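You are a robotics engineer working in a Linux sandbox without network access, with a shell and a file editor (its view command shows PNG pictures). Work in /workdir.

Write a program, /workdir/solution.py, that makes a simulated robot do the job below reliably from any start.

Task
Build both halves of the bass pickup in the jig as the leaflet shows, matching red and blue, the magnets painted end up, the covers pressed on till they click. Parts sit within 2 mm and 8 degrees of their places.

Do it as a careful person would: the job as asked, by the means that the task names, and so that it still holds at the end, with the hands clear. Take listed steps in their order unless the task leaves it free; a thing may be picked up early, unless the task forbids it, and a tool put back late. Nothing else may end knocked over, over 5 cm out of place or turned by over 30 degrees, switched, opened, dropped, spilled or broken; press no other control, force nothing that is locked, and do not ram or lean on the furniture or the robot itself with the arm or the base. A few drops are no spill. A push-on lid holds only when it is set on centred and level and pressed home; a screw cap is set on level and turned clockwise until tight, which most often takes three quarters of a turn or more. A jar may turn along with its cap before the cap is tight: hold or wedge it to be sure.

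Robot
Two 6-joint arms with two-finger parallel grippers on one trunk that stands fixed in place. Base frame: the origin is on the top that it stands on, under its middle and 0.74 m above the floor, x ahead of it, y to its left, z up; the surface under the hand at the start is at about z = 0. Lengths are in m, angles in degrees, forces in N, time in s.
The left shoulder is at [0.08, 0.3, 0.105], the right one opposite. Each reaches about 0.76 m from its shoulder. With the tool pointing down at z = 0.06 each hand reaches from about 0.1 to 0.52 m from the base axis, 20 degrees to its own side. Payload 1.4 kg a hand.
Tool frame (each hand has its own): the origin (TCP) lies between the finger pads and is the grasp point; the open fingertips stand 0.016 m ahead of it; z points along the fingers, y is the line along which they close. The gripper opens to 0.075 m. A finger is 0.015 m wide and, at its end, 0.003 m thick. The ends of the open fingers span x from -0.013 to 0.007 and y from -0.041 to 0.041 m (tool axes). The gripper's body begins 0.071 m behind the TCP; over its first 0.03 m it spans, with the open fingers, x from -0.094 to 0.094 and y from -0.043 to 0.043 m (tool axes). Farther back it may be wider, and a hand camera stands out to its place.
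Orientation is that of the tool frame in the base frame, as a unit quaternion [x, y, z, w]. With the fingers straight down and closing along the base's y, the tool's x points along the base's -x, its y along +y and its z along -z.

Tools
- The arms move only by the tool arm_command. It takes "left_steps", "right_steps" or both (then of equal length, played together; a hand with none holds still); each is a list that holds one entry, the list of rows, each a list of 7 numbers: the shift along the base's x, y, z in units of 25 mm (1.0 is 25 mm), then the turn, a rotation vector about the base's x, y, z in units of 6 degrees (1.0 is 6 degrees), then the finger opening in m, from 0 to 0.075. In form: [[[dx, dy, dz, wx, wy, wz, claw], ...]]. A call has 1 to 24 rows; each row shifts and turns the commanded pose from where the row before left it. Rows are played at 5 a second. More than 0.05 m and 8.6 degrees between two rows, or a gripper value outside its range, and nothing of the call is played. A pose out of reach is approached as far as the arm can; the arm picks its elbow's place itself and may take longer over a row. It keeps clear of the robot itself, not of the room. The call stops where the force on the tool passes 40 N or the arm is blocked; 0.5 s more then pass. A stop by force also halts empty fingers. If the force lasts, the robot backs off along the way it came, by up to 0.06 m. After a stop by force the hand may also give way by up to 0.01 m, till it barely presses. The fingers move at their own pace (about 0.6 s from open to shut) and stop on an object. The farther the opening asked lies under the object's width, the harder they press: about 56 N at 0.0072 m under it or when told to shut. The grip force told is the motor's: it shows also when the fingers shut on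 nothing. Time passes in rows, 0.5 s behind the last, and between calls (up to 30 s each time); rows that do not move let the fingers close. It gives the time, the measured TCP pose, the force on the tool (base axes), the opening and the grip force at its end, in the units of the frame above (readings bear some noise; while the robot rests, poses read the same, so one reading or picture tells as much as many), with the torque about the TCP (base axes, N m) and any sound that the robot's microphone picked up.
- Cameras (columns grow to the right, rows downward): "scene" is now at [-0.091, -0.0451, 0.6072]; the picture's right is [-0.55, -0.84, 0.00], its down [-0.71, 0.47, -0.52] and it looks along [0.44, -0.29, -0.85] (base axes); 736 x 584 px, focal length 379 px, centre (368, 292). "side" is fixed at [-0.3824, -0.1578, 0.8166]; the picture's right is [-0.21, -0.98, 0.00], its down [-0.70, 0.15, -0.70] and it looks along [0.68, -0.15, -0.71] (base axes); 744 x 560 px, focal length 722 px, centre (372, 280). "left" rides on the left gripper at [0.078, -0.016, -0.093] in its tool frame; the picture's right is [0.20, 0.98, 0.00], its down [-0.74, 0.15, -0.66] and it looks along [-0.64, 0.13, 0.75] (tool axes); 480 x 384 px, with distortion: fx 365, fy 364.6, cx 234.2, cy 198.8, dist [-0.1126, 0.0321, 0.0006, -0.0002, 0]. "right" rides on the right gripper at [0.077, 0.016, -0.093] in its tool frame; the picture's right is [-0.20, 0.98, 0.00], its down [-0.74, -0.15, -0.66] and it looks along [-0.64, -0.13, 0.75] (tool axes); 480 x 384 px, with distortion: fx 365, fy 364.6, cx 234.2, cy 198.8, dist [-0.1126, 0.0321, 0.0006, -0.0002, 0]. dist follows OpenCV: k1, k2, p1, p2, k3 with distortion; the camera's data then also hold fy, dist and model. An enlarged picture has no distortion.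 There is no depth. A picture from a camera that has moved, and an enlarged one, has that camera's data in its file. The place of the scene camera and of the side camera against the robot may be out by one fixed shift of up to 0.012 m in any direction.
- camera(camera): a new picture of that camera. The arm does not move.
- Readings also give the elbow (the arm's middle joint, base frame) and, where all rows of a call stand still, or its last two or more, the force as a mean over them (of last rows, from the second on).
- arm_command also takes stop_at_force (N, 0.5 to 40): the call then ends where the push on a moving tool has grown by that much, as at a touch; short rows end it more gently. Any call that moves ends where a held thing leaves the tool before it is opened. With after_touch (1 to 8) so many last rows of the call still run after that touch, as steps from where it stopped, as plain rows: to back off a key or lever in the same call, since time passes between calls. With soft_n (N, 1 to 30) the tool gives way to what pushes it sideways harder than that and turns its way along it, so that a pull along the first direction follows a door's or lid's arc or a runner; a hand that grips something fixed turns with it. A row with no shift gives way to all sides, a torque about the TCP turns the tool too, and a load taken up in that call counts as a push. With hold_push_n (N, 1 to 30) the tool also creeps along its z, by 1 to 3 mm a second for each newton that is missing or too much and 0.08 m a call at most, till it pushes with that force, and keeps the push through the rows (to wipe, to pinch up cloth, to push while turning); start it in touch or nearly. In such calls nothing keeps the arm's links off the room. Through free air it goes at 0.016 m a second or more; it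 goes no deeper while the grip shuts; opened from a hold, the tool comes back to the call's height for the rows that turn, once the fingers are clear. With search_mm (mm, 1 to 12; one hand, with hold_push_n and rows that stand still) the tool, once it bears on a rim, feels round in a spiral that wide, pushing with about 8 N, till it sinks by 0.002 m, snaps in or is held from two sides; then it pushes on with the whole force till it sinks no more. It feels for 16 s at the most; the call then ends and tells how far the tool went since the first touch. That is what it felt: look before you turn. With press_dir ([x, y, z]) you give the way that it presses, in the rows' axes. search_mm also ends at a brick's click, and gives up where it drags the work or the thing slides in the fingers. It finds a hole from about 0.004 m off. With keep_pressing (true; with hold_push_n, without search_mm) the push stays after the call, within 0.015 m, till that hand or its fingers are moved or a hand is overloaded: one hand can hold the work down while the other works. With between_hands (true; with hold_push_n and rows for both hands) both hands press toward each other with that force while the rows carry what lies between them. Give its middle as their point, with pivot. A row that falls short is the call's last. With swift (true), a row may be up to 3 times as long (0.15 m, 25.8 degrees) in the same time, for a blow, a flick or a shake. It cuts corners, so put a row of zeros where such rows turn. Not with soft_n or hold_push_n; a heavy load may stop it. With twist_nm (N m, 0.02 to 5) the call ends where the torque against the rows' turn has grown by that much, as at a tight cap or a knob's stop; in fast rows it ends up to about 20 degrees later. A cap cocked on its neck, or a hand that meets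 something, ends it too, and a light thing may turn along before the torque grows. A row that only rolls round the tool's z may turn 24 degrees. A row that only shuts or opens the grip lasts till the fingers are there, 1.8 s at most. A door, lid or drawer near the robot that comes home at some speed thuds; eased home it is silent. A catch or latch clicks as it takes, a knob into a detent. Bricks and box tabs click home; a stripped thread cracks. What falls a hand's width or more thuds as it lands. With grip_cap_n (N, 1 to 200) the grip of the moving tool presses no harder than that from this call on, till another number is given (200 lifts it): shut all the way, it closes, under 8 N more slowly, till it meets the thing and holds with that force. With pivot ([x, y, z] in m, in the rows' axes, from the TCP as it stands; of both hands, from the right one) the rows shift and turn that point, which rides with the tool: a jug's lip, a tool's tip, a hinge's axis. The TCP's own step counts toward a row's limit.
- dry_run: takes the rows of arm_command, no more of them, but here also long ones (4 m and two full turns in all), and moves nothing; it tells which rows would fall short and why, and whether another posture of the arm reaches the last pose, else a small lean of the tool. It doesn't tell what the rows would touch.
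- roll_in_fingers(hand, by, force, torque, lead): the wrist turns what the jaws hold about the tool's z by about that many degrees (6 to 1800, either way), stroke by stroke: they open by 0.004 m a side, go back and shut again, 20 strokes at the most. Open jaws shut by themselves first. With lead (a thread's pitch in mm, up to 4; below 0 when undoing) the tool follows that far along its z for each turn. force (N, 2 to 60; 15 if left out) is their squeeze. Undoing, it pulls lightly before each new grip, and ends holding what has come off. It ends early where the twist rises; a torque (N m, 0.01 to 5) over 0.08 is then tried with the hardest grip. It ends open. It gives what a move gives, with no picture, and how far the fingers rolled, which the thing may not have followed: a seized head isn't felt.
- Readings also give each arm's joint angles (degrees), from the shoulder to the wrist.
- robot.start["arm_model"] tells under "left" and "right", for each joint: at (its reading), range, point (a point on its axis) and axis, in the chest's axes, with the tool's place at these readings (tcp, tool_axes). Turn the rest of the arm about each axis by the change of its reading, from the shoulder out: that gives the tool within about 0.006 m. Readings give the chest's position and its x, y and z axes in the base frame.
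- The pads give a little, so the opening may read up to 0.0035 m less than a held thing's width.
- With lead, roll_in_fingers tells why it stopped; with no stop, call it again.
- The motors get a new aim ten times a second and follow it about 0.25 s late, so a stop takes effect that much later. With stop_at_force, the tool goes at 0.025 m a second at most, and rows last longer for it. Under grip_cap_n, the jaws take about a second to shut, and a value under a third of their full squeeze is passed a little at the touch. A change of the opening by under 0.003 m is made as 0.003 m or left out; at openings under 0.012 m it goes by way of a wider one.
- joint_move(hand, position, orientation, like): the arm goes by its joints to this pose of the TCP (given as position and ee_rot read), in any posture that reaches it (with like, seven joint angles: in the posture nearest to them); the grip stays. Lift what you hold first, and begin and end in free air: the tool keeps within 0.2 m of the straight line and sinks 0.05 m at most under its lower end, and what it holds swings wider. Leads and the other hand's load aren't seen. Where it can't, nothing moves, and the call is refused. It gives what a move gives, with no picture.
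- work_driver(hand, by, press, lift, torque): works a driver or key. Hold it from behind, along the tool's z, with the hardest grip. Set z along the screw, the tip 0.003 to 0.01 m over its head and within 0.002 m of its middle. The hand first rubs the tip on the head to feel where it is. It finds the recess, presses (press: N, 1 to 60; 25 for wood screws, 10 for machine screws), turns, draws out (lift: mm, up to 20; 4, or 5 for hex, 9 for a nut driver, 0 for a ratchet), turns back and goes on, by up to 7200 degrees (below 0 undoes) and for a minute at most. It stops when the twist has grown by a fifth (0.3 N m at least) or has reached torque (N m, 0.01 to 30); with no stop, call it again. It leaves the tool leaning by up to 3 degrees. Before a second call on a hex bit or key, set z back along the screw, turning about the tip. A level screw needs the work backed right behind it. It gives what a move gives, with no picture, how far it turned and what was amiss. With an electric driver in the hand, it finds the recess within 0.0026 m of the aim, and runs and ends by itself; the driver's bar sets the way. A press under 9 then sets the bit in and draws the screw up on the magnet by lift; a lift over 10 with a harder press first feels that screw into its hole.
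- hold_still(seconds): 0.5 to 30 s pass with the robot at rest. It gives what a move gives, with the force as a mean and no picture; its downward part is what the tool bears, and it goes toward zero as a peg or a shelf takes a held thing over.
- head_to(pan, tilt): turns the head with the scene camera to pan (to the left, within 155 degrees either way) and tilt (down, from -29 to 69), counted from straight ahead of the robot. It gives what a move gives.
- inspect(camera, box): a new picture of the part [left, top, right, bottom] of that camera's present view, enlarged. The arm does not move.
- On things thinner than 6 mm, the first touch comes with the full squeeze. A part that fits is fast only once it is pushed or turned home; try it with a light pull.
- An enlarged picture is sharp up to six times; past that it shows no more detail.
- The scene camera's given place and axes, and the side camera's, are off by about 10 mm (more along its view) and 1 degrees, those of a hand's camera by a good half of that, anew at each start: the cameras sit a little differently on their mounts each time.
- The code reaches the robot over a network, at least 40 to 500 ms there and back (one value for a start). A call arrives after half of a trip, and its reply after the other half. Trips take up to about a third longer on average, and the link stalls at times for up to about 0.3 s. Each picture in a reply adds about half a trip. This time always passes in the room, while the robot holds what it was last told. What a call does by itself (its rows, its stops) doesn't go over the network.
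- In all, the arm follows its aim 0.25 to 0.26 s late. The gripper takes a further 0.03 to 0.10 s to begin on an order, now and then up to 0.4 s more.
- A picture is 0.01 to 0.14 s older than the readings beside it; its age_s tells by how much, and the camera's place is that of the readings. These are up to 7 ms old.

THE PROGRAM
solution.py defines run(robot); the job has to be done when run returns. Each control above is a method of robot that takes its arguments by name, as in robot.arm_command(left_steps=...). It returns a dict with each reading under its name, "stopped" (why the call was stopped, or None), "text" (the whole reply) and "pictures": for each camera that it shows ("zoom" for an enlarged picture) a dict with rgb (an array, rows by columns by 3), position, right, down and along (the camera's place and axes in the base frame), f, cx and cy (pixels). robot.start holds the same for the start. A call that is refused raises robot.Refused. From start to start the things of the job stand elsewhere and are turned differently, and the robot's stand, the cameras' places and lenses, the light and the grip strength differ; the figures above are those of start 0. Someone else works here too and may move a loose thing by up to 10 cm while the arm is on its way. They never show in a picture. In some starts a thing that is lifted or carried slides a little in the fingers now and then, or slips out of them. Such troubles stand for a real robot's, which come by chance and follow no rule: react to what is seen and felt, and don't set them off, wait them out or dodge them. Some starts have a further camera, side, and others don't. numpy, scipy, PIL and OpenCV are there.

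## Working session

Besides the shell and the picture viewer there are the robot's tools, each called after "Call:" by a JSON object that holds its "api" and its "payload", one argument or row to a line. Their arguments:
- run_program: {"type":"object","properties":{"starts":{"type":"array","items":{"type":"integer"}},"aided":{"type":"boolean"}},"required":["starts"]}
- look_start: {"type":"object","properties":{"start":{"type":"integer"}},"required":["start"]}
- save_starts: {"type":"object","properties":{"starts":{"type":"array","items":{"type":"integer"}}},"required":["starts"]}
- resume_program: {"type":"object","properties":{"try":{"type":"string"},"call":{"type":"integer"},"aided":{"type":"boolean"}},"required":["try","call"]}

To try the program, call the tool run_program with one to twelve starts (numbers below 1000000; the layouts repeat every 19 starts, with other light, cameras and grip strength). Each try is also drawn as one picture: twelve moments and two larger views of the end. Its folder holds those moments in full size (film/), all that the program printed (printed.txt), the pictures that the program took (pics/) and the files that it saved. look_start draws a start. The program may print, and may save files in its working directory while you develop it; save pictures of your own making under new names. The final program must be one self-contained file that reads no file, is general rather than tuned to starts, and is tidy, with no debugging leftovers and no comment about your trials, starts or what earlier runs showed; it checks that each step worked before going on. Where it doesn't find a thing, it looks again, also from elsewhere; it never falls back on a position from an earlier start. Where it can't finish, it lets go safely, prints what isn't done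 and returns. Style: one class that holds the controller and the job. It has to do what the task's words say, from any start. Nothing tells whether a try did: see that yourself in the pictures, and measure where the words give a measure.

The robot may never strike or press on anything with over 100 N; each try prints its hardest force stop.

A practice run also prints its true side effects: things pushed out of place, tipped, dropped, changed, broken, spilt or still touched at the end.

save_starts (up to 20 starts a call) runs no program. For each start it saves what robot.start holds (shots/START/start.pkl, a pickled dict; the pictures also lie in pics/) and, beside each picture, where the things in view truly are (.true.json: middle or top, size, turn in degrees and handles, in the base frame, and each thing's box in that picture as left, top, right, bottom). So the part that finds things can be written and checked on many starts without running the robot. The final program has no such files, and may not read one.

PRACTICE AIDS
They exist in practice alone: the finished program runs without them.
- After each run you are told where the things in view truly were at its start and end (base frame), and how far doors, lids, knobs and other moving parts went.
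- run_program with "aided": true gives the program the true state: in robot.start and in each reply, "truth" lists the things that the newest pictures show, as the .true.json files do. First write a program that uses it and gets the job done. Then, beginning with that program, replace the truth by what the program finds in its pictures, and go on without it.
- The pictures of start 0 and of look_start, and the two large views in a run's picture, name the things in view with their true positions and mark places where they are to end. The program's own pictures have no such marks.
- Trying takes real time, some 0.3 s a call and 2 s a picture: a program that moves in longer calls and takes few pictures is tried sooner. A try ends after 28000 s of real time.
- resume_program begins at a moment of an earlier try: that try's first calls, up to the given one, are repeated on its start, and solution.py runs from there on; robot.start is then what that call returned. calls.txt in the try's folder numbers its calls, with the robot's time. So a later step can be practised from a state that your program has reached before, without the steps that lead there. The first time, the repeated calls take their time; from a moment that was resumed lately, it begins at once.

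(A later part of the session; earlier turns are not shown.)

View /workdir/runs/002_start15/film.png

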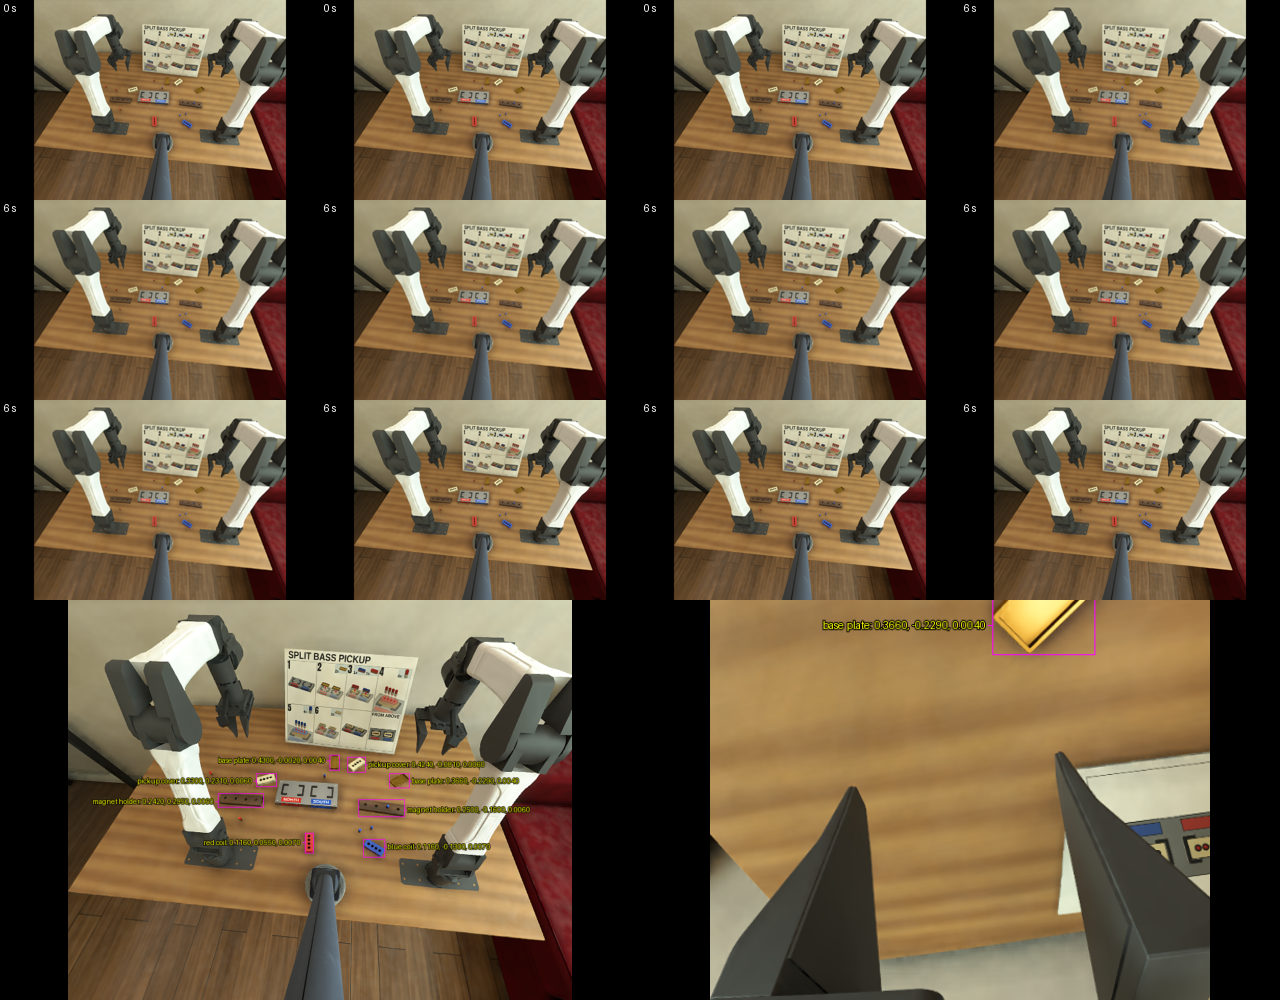

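```bash
cd /workdir; cat > tmp/mont.py <<'E'
import sys,cv2,numpy as np
def mont(files,out,cols=2,scale=1.0,label=True):
    ims=[]
    for f in files:
        im=cv2.imread(f) if isinstance(f,str) else f
        if scale!=1: im=cv2.resize(im,None,fx=scale,fy=scale,interpolation=cv2.INTER_AREA if scale<1 else cv2.INTER_CUBIC)
        if label and isinstance(f,str): cv2.putText(im,f.split('/')[-1][:-4],(3,14),0,0.5,(0,255,255),1)
        ims.append(im)
    h=max(i.shape[0] for i in ims);w=max(i.shape[1] for i in ims)
    rows=(len(ims)+cols-1)//cols
    M=np.zeros((rows*h,cols*w,3),np.uint8)
    for k,i in enumerate(ims): M[k//cols*h:k//cols*h+i.shape[0],k%cols*w:k%cols*w+i.shape[1]]=i
    cv2.imwrite(out,M)
if __name__=='__main__':
    mont(sys.argv[4:],sys.argv[1],int(sys.argv[2]),float(sys.argv[3]))
E
python3 tmp/mont.py tmp/a.png 2 1 runs/002_start15/pics/00[2-5]_zoom.png
```

```text
(no output)
```

View /workdir/tmp/a.png

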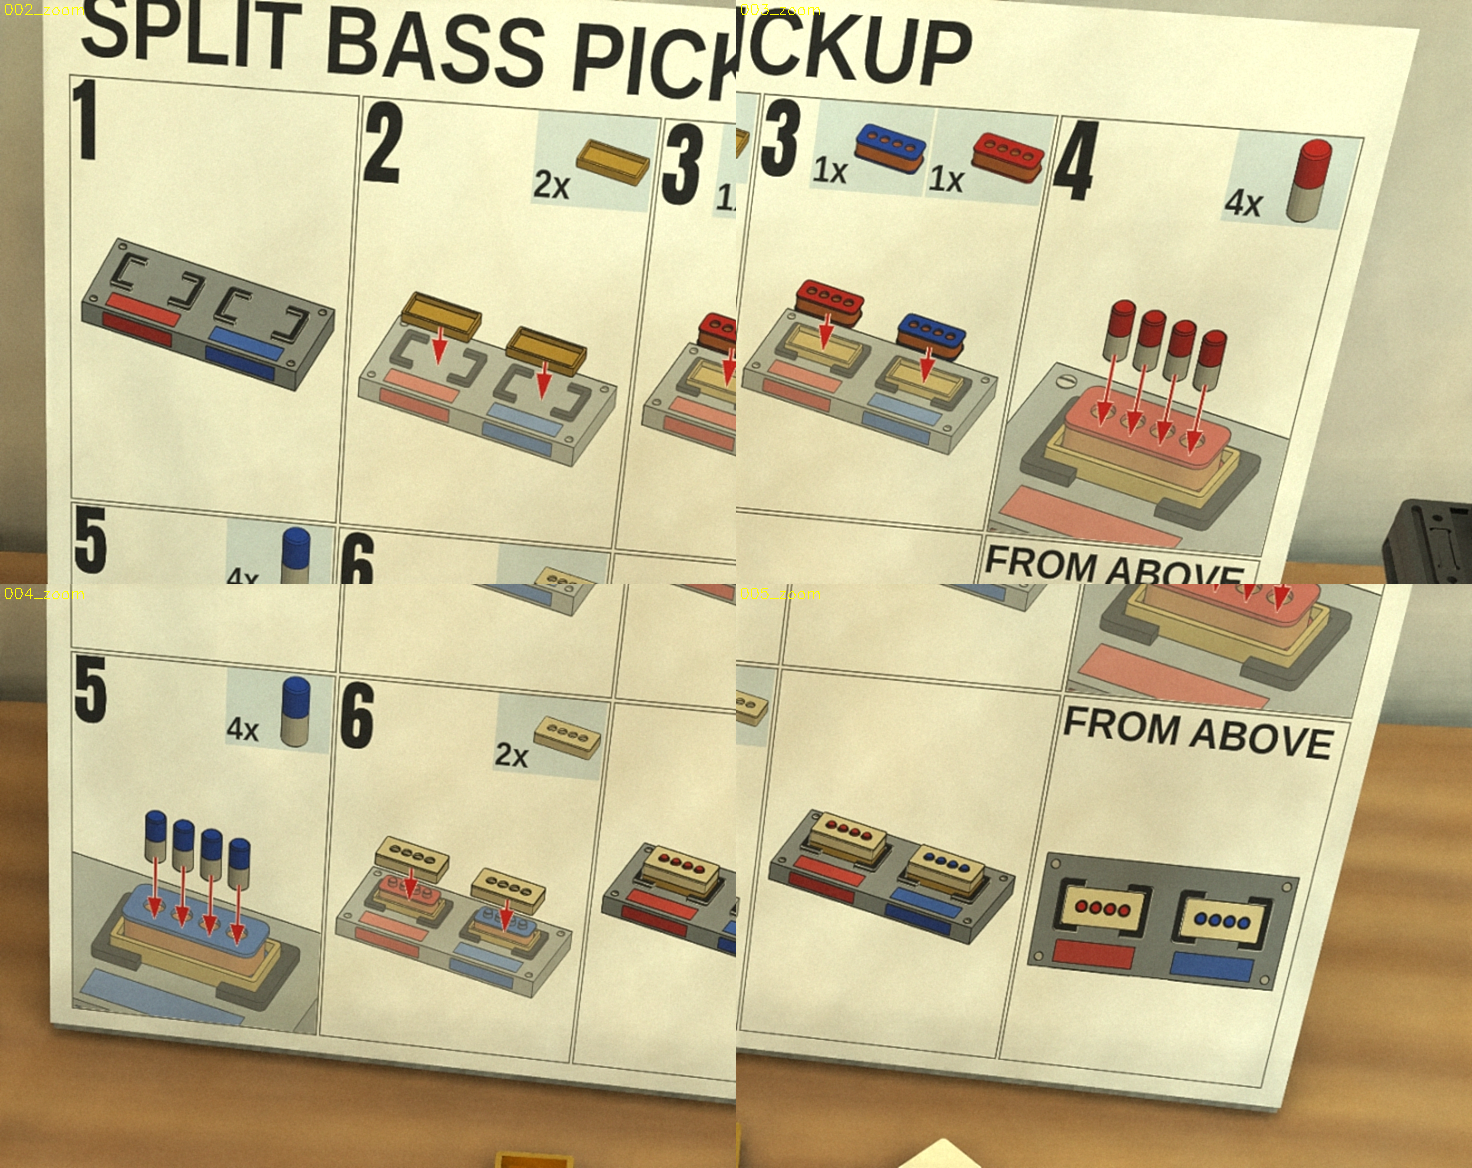

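View /workdir/runs/002_start15/pics/006_zoom.png

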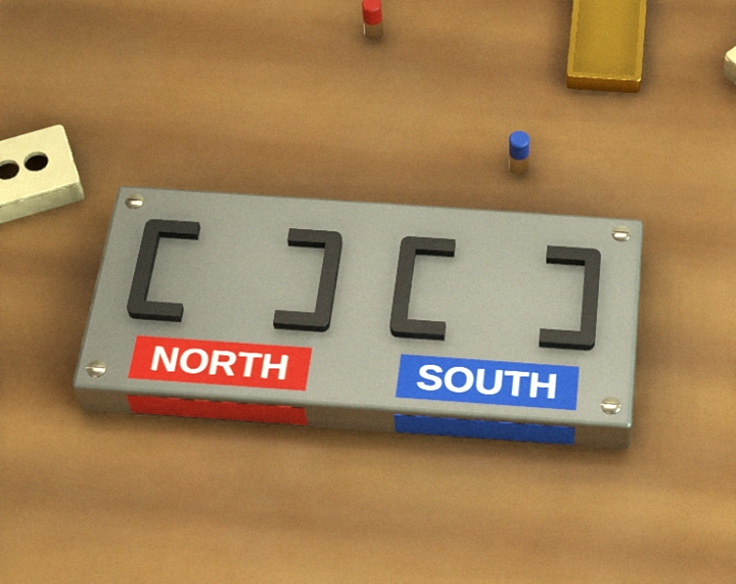

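```bash
cd /workdir; cat > solution.py <<'E'
import numpy as np, time, os
def run(robot):
    print(os.getcwd(), os.listdir('.'), os.cpu_count())
    def show(tag,r):
        print(tag,r['t'],r['left_position'],r['left_ee_rot'],r['left_joint angles'],r['left_contact_force'],r['stopped'])
    show('start',robot.start)
    def mv(d,n=1,g=0.03,pad=0,**k):
        t=time.time()
        r=robot.arm_command(left_steps=[[[d[0]/25/n,d[1]/25/n,d[2]/25/n,0,0,0,g]]*n+[[0,0,0,0,0,0,g]]*pad],**k)
        show('mv %s pad %d (%.2fs)'%(d,pad,time.time()-t),r)
    def hold(s):
        t=time.time()
        r=robot.hold_still(seconds=s)
        show('hold (%.2fs)'%(time.time()-t),r)
    mv([-100,-150,-50],8)
    for i in range(6): hold(0.5)
    mv([0,0,0]);mv([0,0,0])
    for ax in range(3):
        for s in (1,1,1,1,1,-1,-1,-1,-1,-1):
            d=[0,0,0];d[ax]=s
            mv(d)
        hold(1);hold(2)
    for ax in range(3):
        for s in (10,-10):
            d=[0,0,0];d[ax]=s
            mv(d);hold(0.5);hold(1);hold(3)
E
```

```text
(no output)
```

Call:
{"api": "run_program", "payload": {
  "starts": [15],
  "aided": true
}}

```text
start 15: the program ran to its end; ended at 104 s after 69 calls; force stops 0; side effects: none; picture: runs/003_start15/film.png
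truly, at the start (base frame, m): base plate middle [0.43, -0.002, 0.004], turned 179.0 degrees; red coil middle [0.116, 0.055, 0.007], turned -173.0 degrees; red magnet middle [0.339, 0.431, 0.009], turned 79.0 degrees; red magnet middle [0.315, 0.345, 0.009], turned 68.0 degrees; red magnet middle [0.171, 0.275, 0.009], turned 54.0 degrees; red magnet middle [0.422, 0.094, 0.009], turned -175.0 degrees; base plate middle [0.366, -0.229, 0.004], turned -54.0 degrees; blue coil middle [0.116, -0.13, 0.007], turned 60.0 degrees; blue magnet middle [0.358, 0.029, 0.009], turned 124.0 degrees; blue magnet middle [0.164, -0.09, 0.009], turned -49.0 degrees; blue magnet middle [0.249, -0.177, 0.015], turned -95.0 degrees; blue magnet middle [0.175, -0.126, 0.009], turned 157.0 degrees; pickup cover middle [0.33, 0.231, 0.006], turned -65.0 degrees; pickup cover middle [0.424, -0.081, 0.006], turned 135.0 degrees; magnet holder middle [0.242, 0.295, 0.006], turned -90.0 degrees; magnet holder middle [0.25, -0.16, 0.006], turned -95.0 degrees
truly, at the end (base frame, m): base plate middle [0.43, -0.002, 0.004], turned 179.0 degrees; red coil middle [0.116, 0.055, 0.007], turned -173.0 degrees; red magnet middle [0.339, 0.431, 0.009], turned 79.0 degrees; red magnet middle [0.315, 0.345, 0.009], turned 68.0 degrees; red magnet middle [0.171, 0.275, 0.009], turned 54.0 degrees; red magnet middle [0.422, 0.094, 0.009], turned -175.0 degrees; base plate middle [0.366, -0.229, 0.004], turned -54.0 degrees; blue coil middle [0.116, -0.13, 0.007], turned 60.0 degrees; blue magnet middle [0.358, 0.029, 0.009], turned 124.0 degrees; blue magnet middle [0.164, -0.09, 0.009], turned -49.0 degrees; blue magnet middle [0.249, -0.177, 0.015], turned -95.0 degrees; blue magnet middle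 [0.175, -0.126, 0.009], turned 157.0 degrees; pickup cover middle [0.33, 0.231, 0.006], turned -65.0 degrees; pickup cover middle [0.424, -0.081, 0.006], turned 135.0 degrees; magnet holder middle [0.242, 0.295, 0.006], turned -90.0 degrees; magnet holder middle [0.25, -0.16, 0.006], turned -95.0 degrees
01, 1.0, -0.009, -0.009] [28.4, 12.8, 0.0, 102.0, 65.6, 88.7, 28.3] [1.1, -0.6, 0.9] None
hold (1.85s) 72.0 [0.2991, 0.1424, 0.0745] [0.001, 1.0, -0.008, -0.009] [28.4, 12.7, 0.0, 102.1, 65.6, 88.7, 28.3] [1.4, -0.7, -0.2] None
mv [0, 10, 0] pad 0 (1.45s) 73.1 [0.2978, 0.1491, 0.0726] [-0.007, 1.0, -0.006, -0.014] [27.4, 12.5, 0.0, 103.0, 65.6, 88.7, 28.2] [1.5, -1.4, 0.8] None
hold (0.71s) 74.4 [0.2978, 0.1493, 0.0728] [-0.007, 1.0, -0.005, -0.013] [27.4, 12.4, 0.0, 103.1, 65.6, 88.7, 28.2] [-0.2, -1.0, -0.6] None
hold (0.98s) 76.3 [0.2977, 0.1495, 0.0728] [-0.008, 1.0, -0.006, -0.014] [27.3, 12.4, 0.0, 103.1, 65.6, 88.7, 28.2] [1.9, 0.1, 0.4] None
hold (1.94s) 80.0 [0.2978, 0.1498, 0.0726] [-0.008, 1.0, -0.006, -0.014] [27.3, 12.3, 0.0, 103.2, 65.6, 88.7, 28.2] [2.3, -1.1, -0.4] None
mv [0, -10, 0] pad 0 (1.62s) 81.0 [0.2955, 0.1463, 0.0726] [-0.002, 1.0, -0.005, -0.014] [28.1, 12.4, 0.0, 103.2, 65.6, 88.7, 28.3] [-1.0, 0.6, 0.0] None
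hold (0.83s) 82.3 [0.2954, 0.1461, 0.0726] [-0.002, 1.0, -0.005, -0.014] [28.2, 12.4, 0.0, 103.1, 65.6, 88.7, 28.3] [0.7, 0.5, 0.4] None
hold (1.19s) 84.2 [0.2955, 0.1459, 0.0727] [-0.002, 1.0, -0.005, -0.014] [28.2, 12.4, 0.0, 103.1, 65.6, 88.7, 28.3] [0.5, 0.5, -0.9] None
hold (2.02s) 88.0 [0.2957, 0.1458, 0.0728] [-0.001, 1.0, -0.005, -0.013] [28.2, 12.4, 0.0, 103.1, 65.6, 88.7, 28.3] [0.0, 0.3, 0.5] None
mv [0, 0, 10] pad 0 (1.90s) 89.2 [0.2964, 0.1454, 0.0762] [-0.001, 1.0, -0.006, -0.013] [28.2, 12.3, 0.0, 102.4, 66.2, 88.7, 28.3] [-1.3, -0.4, -1.8] None
hold (0.77s) 90.5 [0.2968, 0.1452, 0.0769] [-0.001, 1.0, -0.006, -0.011] [28.2, 12.3, 0.0, 102.1, 66.4, 88.7, 28.3] [-0.5, 1.1, -0.9] None
hold (0.94s) 92.3 [0.297, 0.145, 0.0772] [-0.001, 1.0, -0.007, -0.011] [28.2, 12.3, 0.0, 102.1, 66.4, 88.7, 28.3] [-0.3, 0.9, -1.8] None
hold (1.97s) 96.1 [0.2977, 0.1444, 0.0776] [-0.001, 1.0, -0.007, -0.011] [28.3, 12.3, 0.0, 102.0, 66.4, 88.7, 28.3] [-1.2, 0.5, -1.2] None
mv [0, 0, -10] pad 0 (1.66s) 97.1 [0.2983, 0.1437, 0.0771] [-0.001, 1.0, -0.008, -0.008] [28.3, 12.3, 0.0, 102.0, 66.1, 88.7, 28.4] [0.8, -0.6, 0.4] None
hold (0.95s) 98.4 [0.2985, 0.1435, 0.077] [-0.001, 1.0, -0.009, -0.008] [28.3, 12.3, 0.0, 102.0, 66.0, 88.7, 28.4] [0.8, -0.4, 1.4] None
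hold (1.15s) 100.2 [0.2984, 0.1435, 0.0769] [-0.001, 1.0, -0.009, -0.008] [28.3, 12.3, 0.0, 102.1, 66.0, 88.7, 28.4] [1.4, 0.3, -0.6] None
hold (2.51s) 104.1 [0.2981, 0.1435, 0.0767] [0.0, 1.0, -0.008, -0.008] [28.3, 12.3, 0.0, 102.1, 66.0, 88.7, 28.4] [1.3, -0.4, -0.5] None
```

```bash
cd /workdir; cat runs/003*/printed.txt
```

```text
/workdir/runs/003_start15 ['.link', 'solution.py', 'printed.txt', 'pics'] 2
start 0.0 [0.3983, 0.2927, 0.1249] [-0.004, 1.0, -0.008, -0.002] [0.6, 25.1, 0.0, 73.9, 81.2, 89.1, 1.1] [-0.3, 0.1, -0.3] None
mv [-100, -150, -50] pad 0 (2.01s) 2.3 [0.2968, 0.1448, 0.0717] [0.009, 1.0, -0.004, -0.018] [28.3, 13.4, 0.0, 102.2, 66.1, 88.6, 27.3] [2.5, -0.2, -1.5] None
hold (1.34s) 3.6 [0.2978, 0.1433, 0.0716] [0.003, 1.0, -0.005, -0.016] [28.4, 13.3, 0.0, 102.2, 65.8, 88.6, 28.1] [2.0, -0.6, 0.7] None
hold (1.28s) 4.9 [0.2977, 0.1434, 0.0716] [0.003, 1.0, -0.005, -0.016] [28.4, 13.3, 0.0, 102.2, 65.8, 88.6, 28.1] [2.5, -0.2, 0.0] None
hold (1.13s) 6.2 [0.2976, 0.1434, 0.0716] [0.003, 1.0, -0.005, -0.016] [28.4, 13.3, 0.0, 102.2, 65.8, 88.6, 28.1] [2.0, -1.2, 0.3] None
hold (1.49s) 7.5 [0.2975, 0.1434, 0.0716] [0.003, 1.0, -0.005, -0.016] [28.4, 13.3, 0.0, 102.3, 65.7, 88.6, 28.1] [2.2, -1.0, 0.9] None
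hold (0.88s) 8.9 [0.2974, 0.1435, 0.0716] [0.003, 1.0, -0.005, -0.016] [28.4, 13.2, 0.0, 102.3, 65.7, 88.6, 28.1] [1.9, -1.2, 1.2] None
hold (0.80s) 10.2 [0.2973, 0.1435, 0.0715] [0.003, 1.0, -0.005, -0.016] [28.4, 13.2, 0.0, 102.3, 65.7, 88.6, 28.1] [1.8, -1.2, 1.3] None
mv [0, 0, 0] pad 0 (0.63s) 11.2 [0.2973, 0.1437, 0.0716] [0.003, 1.0, -0.005, -0.016] [28.4, 13.2, 0.0, 102.3, 65.7, 88.6, 28.1] [2.4, -0.6, 0.7] None
mv [0, 0, 0] pad 0 (1.64s) 12.2 [0.2973, 0.1437, 0.0716] [0.003, 1.0, -0.005, -0.016] [28.4, 13.2, 0.0, 102.4, 65.7, 88.6, 28.1] [0.3, -2.2, 0.3] None
mv [1, 0, 0] pad 0 (0.81s) 13.2 [0.2973, 0.1438, 0.0716] [0.003, 1.0, -0.005, -0.016] [28.4, 13.2, 0.0, 102.4, 65.7, 88.6, 28.1] [0.8, -1.1, 0.2] None
mv [1, 0, 0] pad 0 (0.85s) 14.2 [0.2974, 0.144, 0.0716] [0.002, 1.0, -0.005, -0.016] [28.4, 13.2, 0.0, 102.4, 65.7, 88.6, 28.1] [1.0, -0.8, 0.3] None
mv [1, 0, 0] pad 0 (0.64s) 15.2 [0.2974, 0.144, 0.0715] [0.002, 1.0, -0.005, -0.016] [28.4, 13.2, 0.0, 102.4, 65.7, 88.6, 28.1] [0.3, -0.6, 0.1] None
mv [1, 0, 0] pad 0 (0.75s) 16.2 [0.2975, 0.1442, 0.0715] [0.002, 1.0, -0.005, -0.016] [28.3, 13.2, 0.0, 102.4, 65.7, 88.6, 28.1] [0.2, 0.1, 0.1] None
mv [1, 0, 0] pad 0 (0.95s) 17.2 [0.2978, 0.1444, 0.0719] [0.001, 1.0, -0.005, -0.016] [28.2, 13.2, 0.0, 102.3, 65.7, 88.6, 28.1] [0.4, 0.1, 0.0] None
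mv [-1, 0, 0] pad 0 (1.86s) 18.2 [0.2978, 0.1444, 0.072] [0.001, 1.0, -0.005, -0.016] [28.2, 13.2, 0.0, 102.3, 65.7, 88.6, 28.1] [0.0, 0.5, -0.3] None
mv [-1, 0, 0] pad 0 (0.75s) 19.2 [0.2975, 0.1436, 0.0718] [0.002, 1.0, -0.005, -0.015] [28.4, 13.2, 0.0, 102.3, 65.7, 88.6, 28.1] [1.2, 0.5, -1.1] None
mv [-1, 0, 0] pad 0 (0.80s) 20.2 [0.2974, 0.1435, 0.0719] [0.003, 1.0, -0.005, -0.015] [28.4, 13.2, 0.0, 102.3, 65.7, 88.6, 28.1] [0.4, -0.9, 0.4] None
mv [-1, 0, 0] pad 0 (0.70s) 21.2 [0.2973, 0.1433, 0.0719] [0.002, 1.0, -0.005, -0.015] [28.5, 13.2, 0.0, 102.3, 65.7, 88.6, 28.2] [1.0, 1.0, 0.4] None
mv [-1, 0, 0] pad 0 (0.61s) 22.2 [0.2973, 0.1433, 0.0719] [0.002, 1.0, -0.005, -0.015] [28.5, 13.1, 0.0, 102.3, 65.7, 88.6, 28.2] [1.3, -0.1, 0.1] None
hold (2.03s) 24.0 [0.2972, 0.1432, 0.072] [0.002, 1.0, -0.005, -0.015] [28.5, 13.1, 0.0, 102.4, 65.7, 88.6, 28.2] [1.1, -0.7, -0.1] None
hold (1.62s) 26.8 [0.2972, 0.1434, 0.072] [0.002, 1.0, -0.005, -0.015] [28.4, 13.1, 0.0, 102.4, 65.7, 88.6, 28.2] [1.3, -0.7, -0.1] None
mv [0, 1, 0] pad 0 (0.62s) 27.8 [0.2974, 0.1437, 0.072] [0.001, 1.0, -0.005, -0.015] [28.4, 13.1, 0.0, 102.4, 65.7, 88.6, 28.2] [0.8, -1.1, -0.6] None
mv [0, 1, 0] pad 0 (1.78s) 28.8 [0.2974, 0.1438, 0.072] [0.001, 1.0, -0.005, -0.015] [28.4, 13.1, 0.0, 102.4, 65.7, 88.6, 28.2] [2.1, -1.2, 0.0] None
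mv [0, 1, 0] pad 0 (0.72s) 29.9 [0.2977, 0.1444, 0.072] [0.0, 1.0, -0.005, -0.015] [28.2, 13.1, 0.0, 102.4, 65.7, 88.6, 28.2] [2.3, -1.1, -0.2] None
mv [0, 1, 0] pad 0 (0.65s) 30.8 [0.2976, 0.1444, 0.072] [0.0, 1.0, -0.005, -0.015] [28.2, 13.0, 0.0, 102.5, 65.7, 88.6, 28.2] [2.2, -0.6, 0.1] None
mv [0, 1, 0] pad 0 (0.88s) 31.9 [0.2976, 0.1448, 0.0722] [0.0, 1.0, -0.006, -0.014] [28.2, 13.0, 0.0, 102.5, 65.7, 88.7, 28.2] [1.4, -0.1, 0.2] None
mv [0, -1, 0] pad 0 (0.76s) 32.9 [0.2975, 0.1448, 0.0723] [0.0, 1.0, -0.006, -0.014] [28.2, 12.9, 0.0, 102.5, 65.7, 88.7, 28.2] [1.1, -0.5, -1.0] None
mv [0, -1, 0] pad 0 (1.62s) 33.9 [0.2973, 0.1446, 0.0723] [0.0, 1.0, -0.006, -0.014] [28.2, 12.9, 0.0, 102.5, 65.7, 88.7, 28.2] [1.2, -0.7, 0.2] None
mv [0, -1, 0] pad 0 (0.87s) 34.9 [0.297, 0.1442, 0.0724] [0.001, 1.0, -0.006, -0.014] [28.3, 12.9, 0.0, 102.5, 65.7, 88.7, 28.2] [1.5, -0.6, -0.7] None
mv [0, -1, 0] pad 0 (0.91s) 35.9 [0.2969, 0.144, 0.0724] [0.001, 1.0, -0.006, -0.014] [28.4, 12.9, 0.0, 102.6, 65.7, 88.7, 28.2] [0.6, -0.2, 1.0] None
mv [0, -1, 0] pad 0 (1.15s) 36.9 [0.2964, 0.1436, 0.0722] [0.002, 1.0, -0.006, -0.014] [28.5, 12.9, 0.0, 102.6, 65.7, 88.6, 28.3] [0.9, -0.5, -0.4] None
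hold (1.32s) 38.7 [0.2964, 0.1436, 0.0722] [0.002, 1.0, -0.006, -0.014] [28.5, 12.9, 0.0, 102.6, 65.7, 88.7, 28.3] [0.5, -0.7, -0.1] None
hold (3.48s) 41.5 [0.2964, 0.1436, 0.0722] [0.002, 1.0, -0.006, -0.014] [28.5, 12.9, 0.0, 102.6, 65.7, 88.7, 28.3] [0.6, -1.0, -1.0] None
mv [0, 0, 1] pad 0 (1.16s) 42.5 [0.2963, 0.1437, 0.0723] [0.002, 1.0, -0.006, -0.014] [28.5, 12.8, 0.0, 102.6, 65.7, 88.7, 28.3] [0.8, -0.3, -0.3] None
mv [0, 0, 1] pad 0 (1.02s) 43.5 [0.2962, 0.1436, 0.0724] [0.002, 1.0, -0.005, -0.014] [28.5, 12.8, 0.0, 102.6, 65.7, 88.7, 28.3] [1.3, 0.4, -0.5] None
mv [0, 0, 1] pad 0 (0.61s) 44.5 [0.2961, 0.1437, 0.0725] [0.002, 1.0, -0.005, -0.015] [28.5, 12.8, 0.0, 102.6, 65.8, 88.7, 28.3] [0.1, -0.2, -1.0] None
mv [0, 0, 1] pad 0 (1.91s) 45.5 [0.2962, 0.144, 0.0726] [0.001, 1.0, -0.005, -0.015] [28.4, 12.8, 0.0, 102.5, 65.8, 88.7, 28.3] [0.8, -0.6, -0.6] None
mv [0, 0, 1] pad 0 (0.86s) 46.5 [0.2961, 0.1437, 0.0727] [0.002, 1.0, -0.005, -0.014] [28.5, 12.8, 0.0, 102.5, 65.8, 88.7, 28.3] [0.5, -0.7, 0.0] None
mv [0, 0, -1] pad 0 (0.79s) 47.5 [0.2964, 0.1436, 0.0728] [0.002, 1.0, -0.005, -0.014] [28.5, 12.8, 0.0, 102.5, 65.8, 88.7, 28.3] [0.8, 0.3, 0.8] None
mv [0, 0, -1] pad 0 (0.85s) 48.5 [0.2968, 0.1438, 0.0728] [0.001, 1.0, -0.006, -0.014] [28.4, 12.8, 0.0, 102.5, 65.7, 88.7, 28.3] [0.3, 0.4, -0.1] None
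mv [0, 0, -1] pad 0 (0.90s) 49.5 [0.2967, 0.1434, 0.0728] [0.002, 1.0, -0.006, -0.013] [28.5, 12.8, 0.0, 102.5, 65.7, 88.7, 28.3] [0.3, -0.3, -0.5] None
mv [0, 0, -1] pad 0 (1.69s) 50.5 [0.2969, 0.1435, 0.0728] [0.002, 1.0, -0.006, -0.013] [28.5, 12.8, 0.0, 102.5, 65.7, 88.7, 28.3] [1.2, 0.1, 0.2] None
mv [0, 0, -1] pad 0 (0.60s) 51.5 [0.2969, 0.1435, 0.0727] [0.002, 1.0, -0.006, -0.013] [28.5, 12.8, 0.0, 102.5, 65.6, 88.7, 28.3] [0.4, -0.7, 0.6] None
hold (1.55s) 53.3 [0.2969, 0.1435, 0.0727] [0.002, 1.0, -0.006, -0.013] [28.5, 12.8, 0.0, 102.6, 65.6, 88.7, 28.3] [0.5, -0.8, -0.3] None
hold (2.17s) 56.1 [0.2968, 0.1435, 0.0727] [0.002, 1.0, -0.006, -0.013] [28.5, 12.7, 0.0, 102.6, 65.6, 88.7, 28.3] [0.4, -0.9, 0.1] None
mv [10, 0, 0] pad 0 (1.51s) 57.1 [0.3004, 0.1431, 0.0746] [-0.001, 1.0, -0.009, -0.009] [28.2, 12.8, 0.0, 101.9, 65.7, 88.7, 28.3] [-2.2, 1.5, -0.7] None
hold (1.03s) 58.4 [0.3007, 0.1431, 0.0747] [-0.001, 1.0, -0.009, -0.009] [28.2, 12.9, 0.0, 101.9, 65.6, 88.7, 28.3] [-1.1, 0.3, -1.0] None
hold (1.22s) 60.2 [0.3008, 0.1432, 0.075] [-0.001, 1.0, -0.009, -0.008] [28.2, 12.9, 0.0, 101.8, 65.6, 88.7, 28.3] [-1.7, 0.6, -1.2] None
hold (2.32s) 64.1 [0.3013, 0.1431, 0.0752] [-0.001, 1.0, -0.009, -0.007] [28.1, 12.9, 0.0, 101.7, 65.6, 88.7, 28.3] [-2.0, 0.5, -0.8] None
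mv [-10, 0, 0] pad 0 (2.23s) 65.2 [0.3, 0.1419, 0.0751] [0.001, 1.0, -0.009, -0.008] [28.4, 12.8, 0.0, 101.9, 65.6, 88.7, 28.3] [1.7, -0.2, 0.8] None
hold (0.80s) 66.5 [0.2997, 0.1421, 0.0748] [0.001, 1.0, -0.009, -0.008] [28.4, 12.8, 0.0, 102.0, 65.6, 88.7, 28.3] [1.1, -0.5, 0.2] None
hold (0.85s) 68.2 [0.2995, 0.1421, 0.0748] [0.001, 1.0, -0.009, -0.009] [28.4, 12.8, 0.0, 102.0, 65.6, 88.7, 28.3] [1.1, -0.6, 0.9] None
hold (1.85s) 72.0 [0.2991, 0.1424, 0.0745] [0.001, 1.0, -0.008, -0.009] [28.4, 12.7, 0.0, 102.1, 65.6, 88.7, 28.3] [1.4, -0.7, -0.2] None
mv [0, 10, 0] pad 0 (1.45s) 73.1 [0.2978, 0.1491, 0.0726] [-0.007, 1.0, -0.006, -0.014] [27.4, 12.5, 0.0, 103.0, 65.6, 88.7, 28.2] [1.5, -1.4, 0.8] None
hold (0.71s) 74.4 [0.2978, 0.1493, 0.0728] [-0.007, 1.0, -0.005, -0.013] [27.4, 12.4, 0.0, 103.1, 65.6, 88.7, 28.2] [-0.2, -1.0, -0.6] None
hold (0.98s) 76.3 [0.2977, 0.1495, 0.0728] [-0.008, 1.0, -0.006, -0.014] [27.3, 12.4, 0.0, 103.1, 65.6, 88.7, 28.2] [1.9, 0.1, 0.4] None
hold (1.94s) 80.0 [0.2978, 0.1498, 0.0726] [-0.008, 1.0, -0.006, -0.014] [27.3, 12.3, 0.0, 103.2, 65.6, 88.7, 28.2] [2.3, -1.1, -0.4] None
mv [0, -10, 0] pad 0 (1.62s) 81.0 [0.2955, 0.1463, 0.0726] [-0.002, 1.0, -0.005, -0.014] [28.1, 12.4, 0.0, 103.2, 65.6, 88.7, 28.3] [-1.0, 0.6, 0.0] None
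hold (0.83s) 82.3 [0.2954, 0.1461, 0.0726] [-0.002, 1.0, -0.005, -0.014] [28.2, 12.4, 0.0, 103.1, 65.6, 88.7, 28.3] [0.7, 0.5, 0.4] None
hold (1.19s) 84.2 [0.2955, 0.1459, 0.0727] [-0.002, 1.0, -0.005, -0.014] [28.2, 12.4, 0.0, 103.1, 65.6, 88.7, 28.3] [0.5, 0.5, -0.9] None
hold (2.02s) 88.0 [0.2957, 0.1458, 0.0728] [-0.001, 1.0, -0.005, -0.013] [28.2, 12.4, 0.0, 103.1, 65.6, 88.7, 28.3] [0.0, 0.3, 0.5] None
mv [0, 0, 10] pad 0 (1.90s) 89.2 [0.2964, 0.1454, 0.0762] [-0.001, 1.0, -0.006, -0.013] [28.2, 12.3, 0.0, 102.4, 66.2, 88.7, 28.3] [-1.3, -0.4, -1.8] None
hold (0.77s) 90.5 [0.2968, 0.1452, 0.0769] [-0.001, 1.0, -0.006, -0.011] [28.2, 12.3, 0.0, 102.1, 66.4, 88.7, 28.3] [-0.5, 1.1, -0.9] None
hold (0.94s) 92.3 [0.297, 0.145, 0.0772] [-0.001, 1.0, -0.007, -0.011] [28.2, 12.3, 0.0, 102.1, 66.4, 88.7, 28.3] [-0.3, 0.9, -1.8] None
hold (1.97s) 96.1 [0.2977, 0.1444, 0.0776] [-0.001, 1.0, -0.007, -0.011] [28.3, 12.3, 0.0, 102.0, 66.4, 88.7, 28.3] [-1.2, 0.5, -1.2] None
mv [0, 0, -10] pad 0 (1.66s) 97.1 [0.2983, 0.1437, 0.0771] [-0.001, 1.0, -0.008, -0.008] [28.3, 12.3, 0.0, 102.0, 66.1, 88.7, 28.4] [0.8, -0.6, 0.4] None
hold (0.95s) 98.4 [0.2985, 0.1435, 0.077] [-0.001, 1.0, -0.009, -0.008] [28.3, 12.3, 0.0, 102.0, 66.0, 88.7, 28.4] [0.8, -0.4, 1.4] None
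hold (1.15s) 100.2 [0.2984, 0.1435, 0.0769] [-0.001, 1.0, -0.009, -0.008] [28.3, 12.3, 0.0, 102.1, 66.0, 88.7, 28.4] [1.4, 0.3, -0.6] None
hold (2.51s) 104.1 [0.2981, 0.1435, 0.0767] [0.0, 1.0, -0.008, -0.008] [28.3, 12.3, 0.0, 102.1, 66.0, 88.7, 28.4] [1.3, -0.4, -0.5] None
```

```bash
cd /workdir; mkdir -p dev; cat > dev/kin0.py <<'E'
import numpy as np, cv2, time, pickle
from scipy.spatial.transform import Rotation as Rot
JO=[0,1,3,4,5,6]
def rod(v):
    return cv2.Rodrigues(np.asarray(v,float))[0]
def rotvec(R):
    return Rot.from_matrix(R).as_rotvec()
class Arm:
    def __init__(s,start,name,robot=None):
        m=start['arm_model'][name]; s.name=name; s.robot=robot
        ch=np.round(start['chest position'],3)
        s.q0=np.radians(m['at'])[JO]; s.lim=np.radians(m['range'])[JO]
        s.pt=np.array(m['point'])[JO]+ch; s.ax=np.array(m['axis'])[JO]; s.ax/=np.linalg.norm(s.ax,axis=1)[:,None]
        s.p0=np.array(m['tcp'])+ch; s.R0=Rot.from_matrix(np.array(m['tool_axes']).T).as_matrix()
        s.qc=s.q0.copy(); s.q=s.q0.copy(); s.g=0.075; s.log=[]
    def fk(s,q,jac=False):
        R=np.eye(3);t=np.zeros(3);A=[];P=[]
        for i in range(6):
            A.append(R@s.ax[i]);P.append(R@s.pt[i]+t)
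            Ri=rod(s.ax[i]*(q[i]-s.q0[i])); t=t+R@(s.pt[i]-Ri@s.pt[i]); R=R@Ri
        p=R@s.p0+t;R=R@s.R0
        if not jac: return p,R
        A=np.array(A);P=np.array(P)
        return p,R,np.vstack([np.cross(A,p-P).T,A.T])
    def ik(s,p,R,q=None):
        q=(s.qc if q is None else q).copy()
        for it in range(100):
            p1,R1,J=s.fk(q,True)
            e=np.r_[p-p1,rotvec(R@R1.T)]
            if np.abs(e).max()<1e-7: return q
            d=np.linalg.solve(J.T@J+1e-6*np.eye(6),J.T@e)
            q=np.clip(q+d*min(1,0.3/np.abs(d).max()),s.lim[:,0]+.02,s.lim[:,1]-.02)
        return None
    def read(s,r):
        n=s.name
        q=np.radians(r[n+'_joint angles'])[JO]
        p,R,J=s.fk(q,True)
        e=np.r_[np.array(r[n+'_position'])-p,rotvec(Rot.from_quat(r[n+'_ee_rot']).as_matrix()@R.T)]
        W=np.r_[[1/1e-4]*3,[1/8e-4]*3]
        A=np.vstack([J*W[:,None],np.eye(6)/6e-4])
        s.q=q+np.linalg.lstsq(A,np.r_[e*W,np.zeros(6)],rcond=None)[0]
        s.r=r
        return e
    def play(s,qs,g=None,**k):
        if g is not None: s.g=g
        qs=list(qs)
        while qs:
            part,qs=qs[:24],qs[24:]
            rows=[];p0,R0=s.fk(s.qc)
            for q in part:
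                p,R=s.fk(q)
                rows.append([*map(float,(p-p0)/.025),*map(float,np.degrees(rotvec(R@R0.T))/6),float(s.g)]);p0,R0=p,R
            r=s.robot.arm_command(**{s.name+'_steps':[rows]},**k)
            s.qc=part[-1].copy(); s.read(r)
            s.log.append(dict(qs=np.array(part),q=s.q.copy(),r={a:b for a,b in r.items() if a not in('pictures','truth')}))
            if r['stopped']: print('STOPPED',r['stopped'])
        return r
    def path(s,q,q0=None,sp=1.):
        q0=s.qc if q0 is None else q0
        n=1
        while True:
            qs=[q0+(q-q0)*i/n for i in range(n+1)];P=[s.fk(x) for x in qs]
            if all(np.linalg.norm(a[0]-b[0])<.045*sp and np.linalg.norm(rotvec(a[1]@b[1].T))<.14*sp for a,b in zip(P,P[1:])): return qs[1:]
            n+=1
def down(yaw,tilt=0,side=0):
    # yaw: heading of -x tool; tilt: fingers lean towards heading
    return rod([0,0,np.radians(yaw)])@rod([np.radians(side),0,0])@rod([0,-np.radians(tilt),0])@np.diag([-1.,1,-1])
E
cat > tmp/t.py <<'E'
import sys;sys.path.insert(0,'dev')
from kin0 import *
import re
st=pickle.load(open('shots/15/start.pkl','rb'))
a=Arm(st,'left')
for l in open('runs/003_start15/printed.txt').readlines()[1:12]:
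    L=[eval(x) for x in re.findall(r'\[[^\]]*\]',l)][-4:]
    e=a.read({'left_position':L[0],'left_ee_rot':L[1],'left_joint angles':L[2]})
    print(np.round(e*1000,2), np.round((a.fk(a.q)[0]-L[0])*1000,2))
for n in('left','right'):
    a=Arm(st,n)
    q=np.radians([0,0,90,90,90,0]);p,R,J=a.fk(q,True)
    print(p,R.round(4),J.round(4))
E
python3 tmp/t.py
cat dev/kin0.py > solution.py; cat >> solution.py <<'E'
def run(robot):
    np.set_printoptions(precision=2,suppress=True,linewidth=200)
    hp=robot.start['head pan, tilt'][0]
    n='left' if hp>0 else 'right'; sg=1 if hp>0 else -1
    a=Arm(robot.start,n,robot)
    q=a.ik(np.array([.32,.2*sg,.07]),down(-20*sg))
    t0=time.time()
    a.play(a.path(q)+[q]*2,0.02)
    def show(tag): print(tag,a.r['t'],np.degrees(a.qc-q),np.degrees(a.q-q),(a.fk(a.q)[0]-a.fk(q)[0])*1000,a.r.get(n+'_mean force'),a.r[n+'_ft_torque'])
    show('go')
    S=np.array([1,1,-1,1,1,1.])
    for amp in (3,-3,2,-2,1.5,-1.5,1.2,-1.2,1,-1,.8,-.8,.6,-.6,.4,-.4,.2,-.2,0):
        a.play([q+np.radians(amp)*S]*3);show('step')
    for k in range(3):
        a.play([q+np.radians(3)*S*(-1)**k]*3);show('off')
        a.play([q+np.radians(A)*S*(-1)**i for i,A in enumerate(np.linspace(2,0,24))]);show('dither1')
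    for k in range(2):
        a.play([q+np.radians(3)*S*(-1)**k]*3);show('off')
        a.play([q+np.radians(A)*S*(-1)**(i//2) for i,A in enumerate(np.linspace(1.5,0,24))]);show('dither2')
    pickle.dump(a.log,open('log.pkl','wb'))
    print('real',t0%10000,time.time()-t0)
    print(' '*3000)
E
```

```text
[-0.12 -0.27 -0.   -0.29  0.26 -0.8 ] [ 0.03  0.04 -0.  ]
[ 0.17 -0.19  0.14 -0.2  -1.67 -0.94] [-0.01  0.02 -0.  ]
[ 0.3  -0.04 -0.19  0.83  0.41 -1.1 ] [-0.11  0.02  0.04]
[ 0.2   0.06 -0.19  0.83  0.41 -1.1 ] [-0.08 -0.01  0.03]
[ 0.1   0.06 -0.19  0.83  0.41 -1.1 ] [-0.05 -0.01  0.03]
[ 0.08  0.02  0.24  0.83  0.41 -1.1 ] [-0.04 -0.   -0.08]
[-0.07  0.15 -0.22  1.66  1.95 -1.1 ] [-0.05 -0.01 -0.  ]
[-0.17  0.15 -0.32  1.66  1.95 -1.1 ] [-0.03 -0.01  0.03]
[-0.17  0.35 -0.22  1.66  1.95 -1.1 ] [-0.03 -0.06 -0.  ]
[ 0.27  0.11  0.14  0.83  0.41 -1.1 ] [-0.09 -0.02 -0.05]
[ 0.27  0.21  0.14  0.83  0.41 -1.1 ] [-0.09 -0.05 -0.05]
[0.28094193 0.29996684 0.18869452] [[-1.e+00 -0.e+00 -0.e+00]
 [-0.e+00  1.e+00 -1.e-04]
 [ 0.e+00 -1.e-04 -1.e+00]] [[-0.000e+00  8.370e-02 -1.803e-01 -2.403e-01 -0.000e+00  1.000e-04]
 [-2.209e-01  0.000e+00 -0.000e+00 -0.000e+00  1.664e-01 -4.410e-02]
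 [-0.000e+00 -2.009e-01 -2.010e-01  4.410e-02 -0.000e+00  0.000e+00]
 [ 0.000e+00 -0.000e+00 -0.000e+00 -0.000e+00  1.000e+00 -0.000e+00]
 [ 0.000e+00  1.000e+00  1.000e+00  1.000e+00  0.000e+00  0.000e+00]
 [-1.000e+00  0.000e+00 -0.000e+00 -0.000e+00  0.000e+00  1.000e+00]]
[ 0.28103422 -0.30000683  0.18873914] [[-1.e+00 -0.e+00 -1.e-04]
 [-0.e+00  1.e+00  1.e-04]
 [ 1.e-04  1.e-04 -1.e+00]] [[ 0.000e+00  8.370e-02 -1.803e-01 -2.403e-01 -0.000e+00  0.000e+00]
 [ 2.210e-01 -0.000e+00  0.000e+00  0.000e+00 -1.663e-01  4.400e-02]
 [-0.000e+00 -2.010e-01 -2.010e-01  4.390e-02 -0.000e+00  0.000e+00]
 [ 0.000e+00  1.000e-04  1.000e-04  1.000e-04 -1.000e+00 -1.000e-04]
 [ 0.000e+00  1.000e+00  1.000e+00  1.000e+00  0.000e+00  0.000e+00]
 [ 1.000e+00  0.000e+00 -0.000e+00 -0.000e+00  1.000e-04 -1.000e+00]]
```

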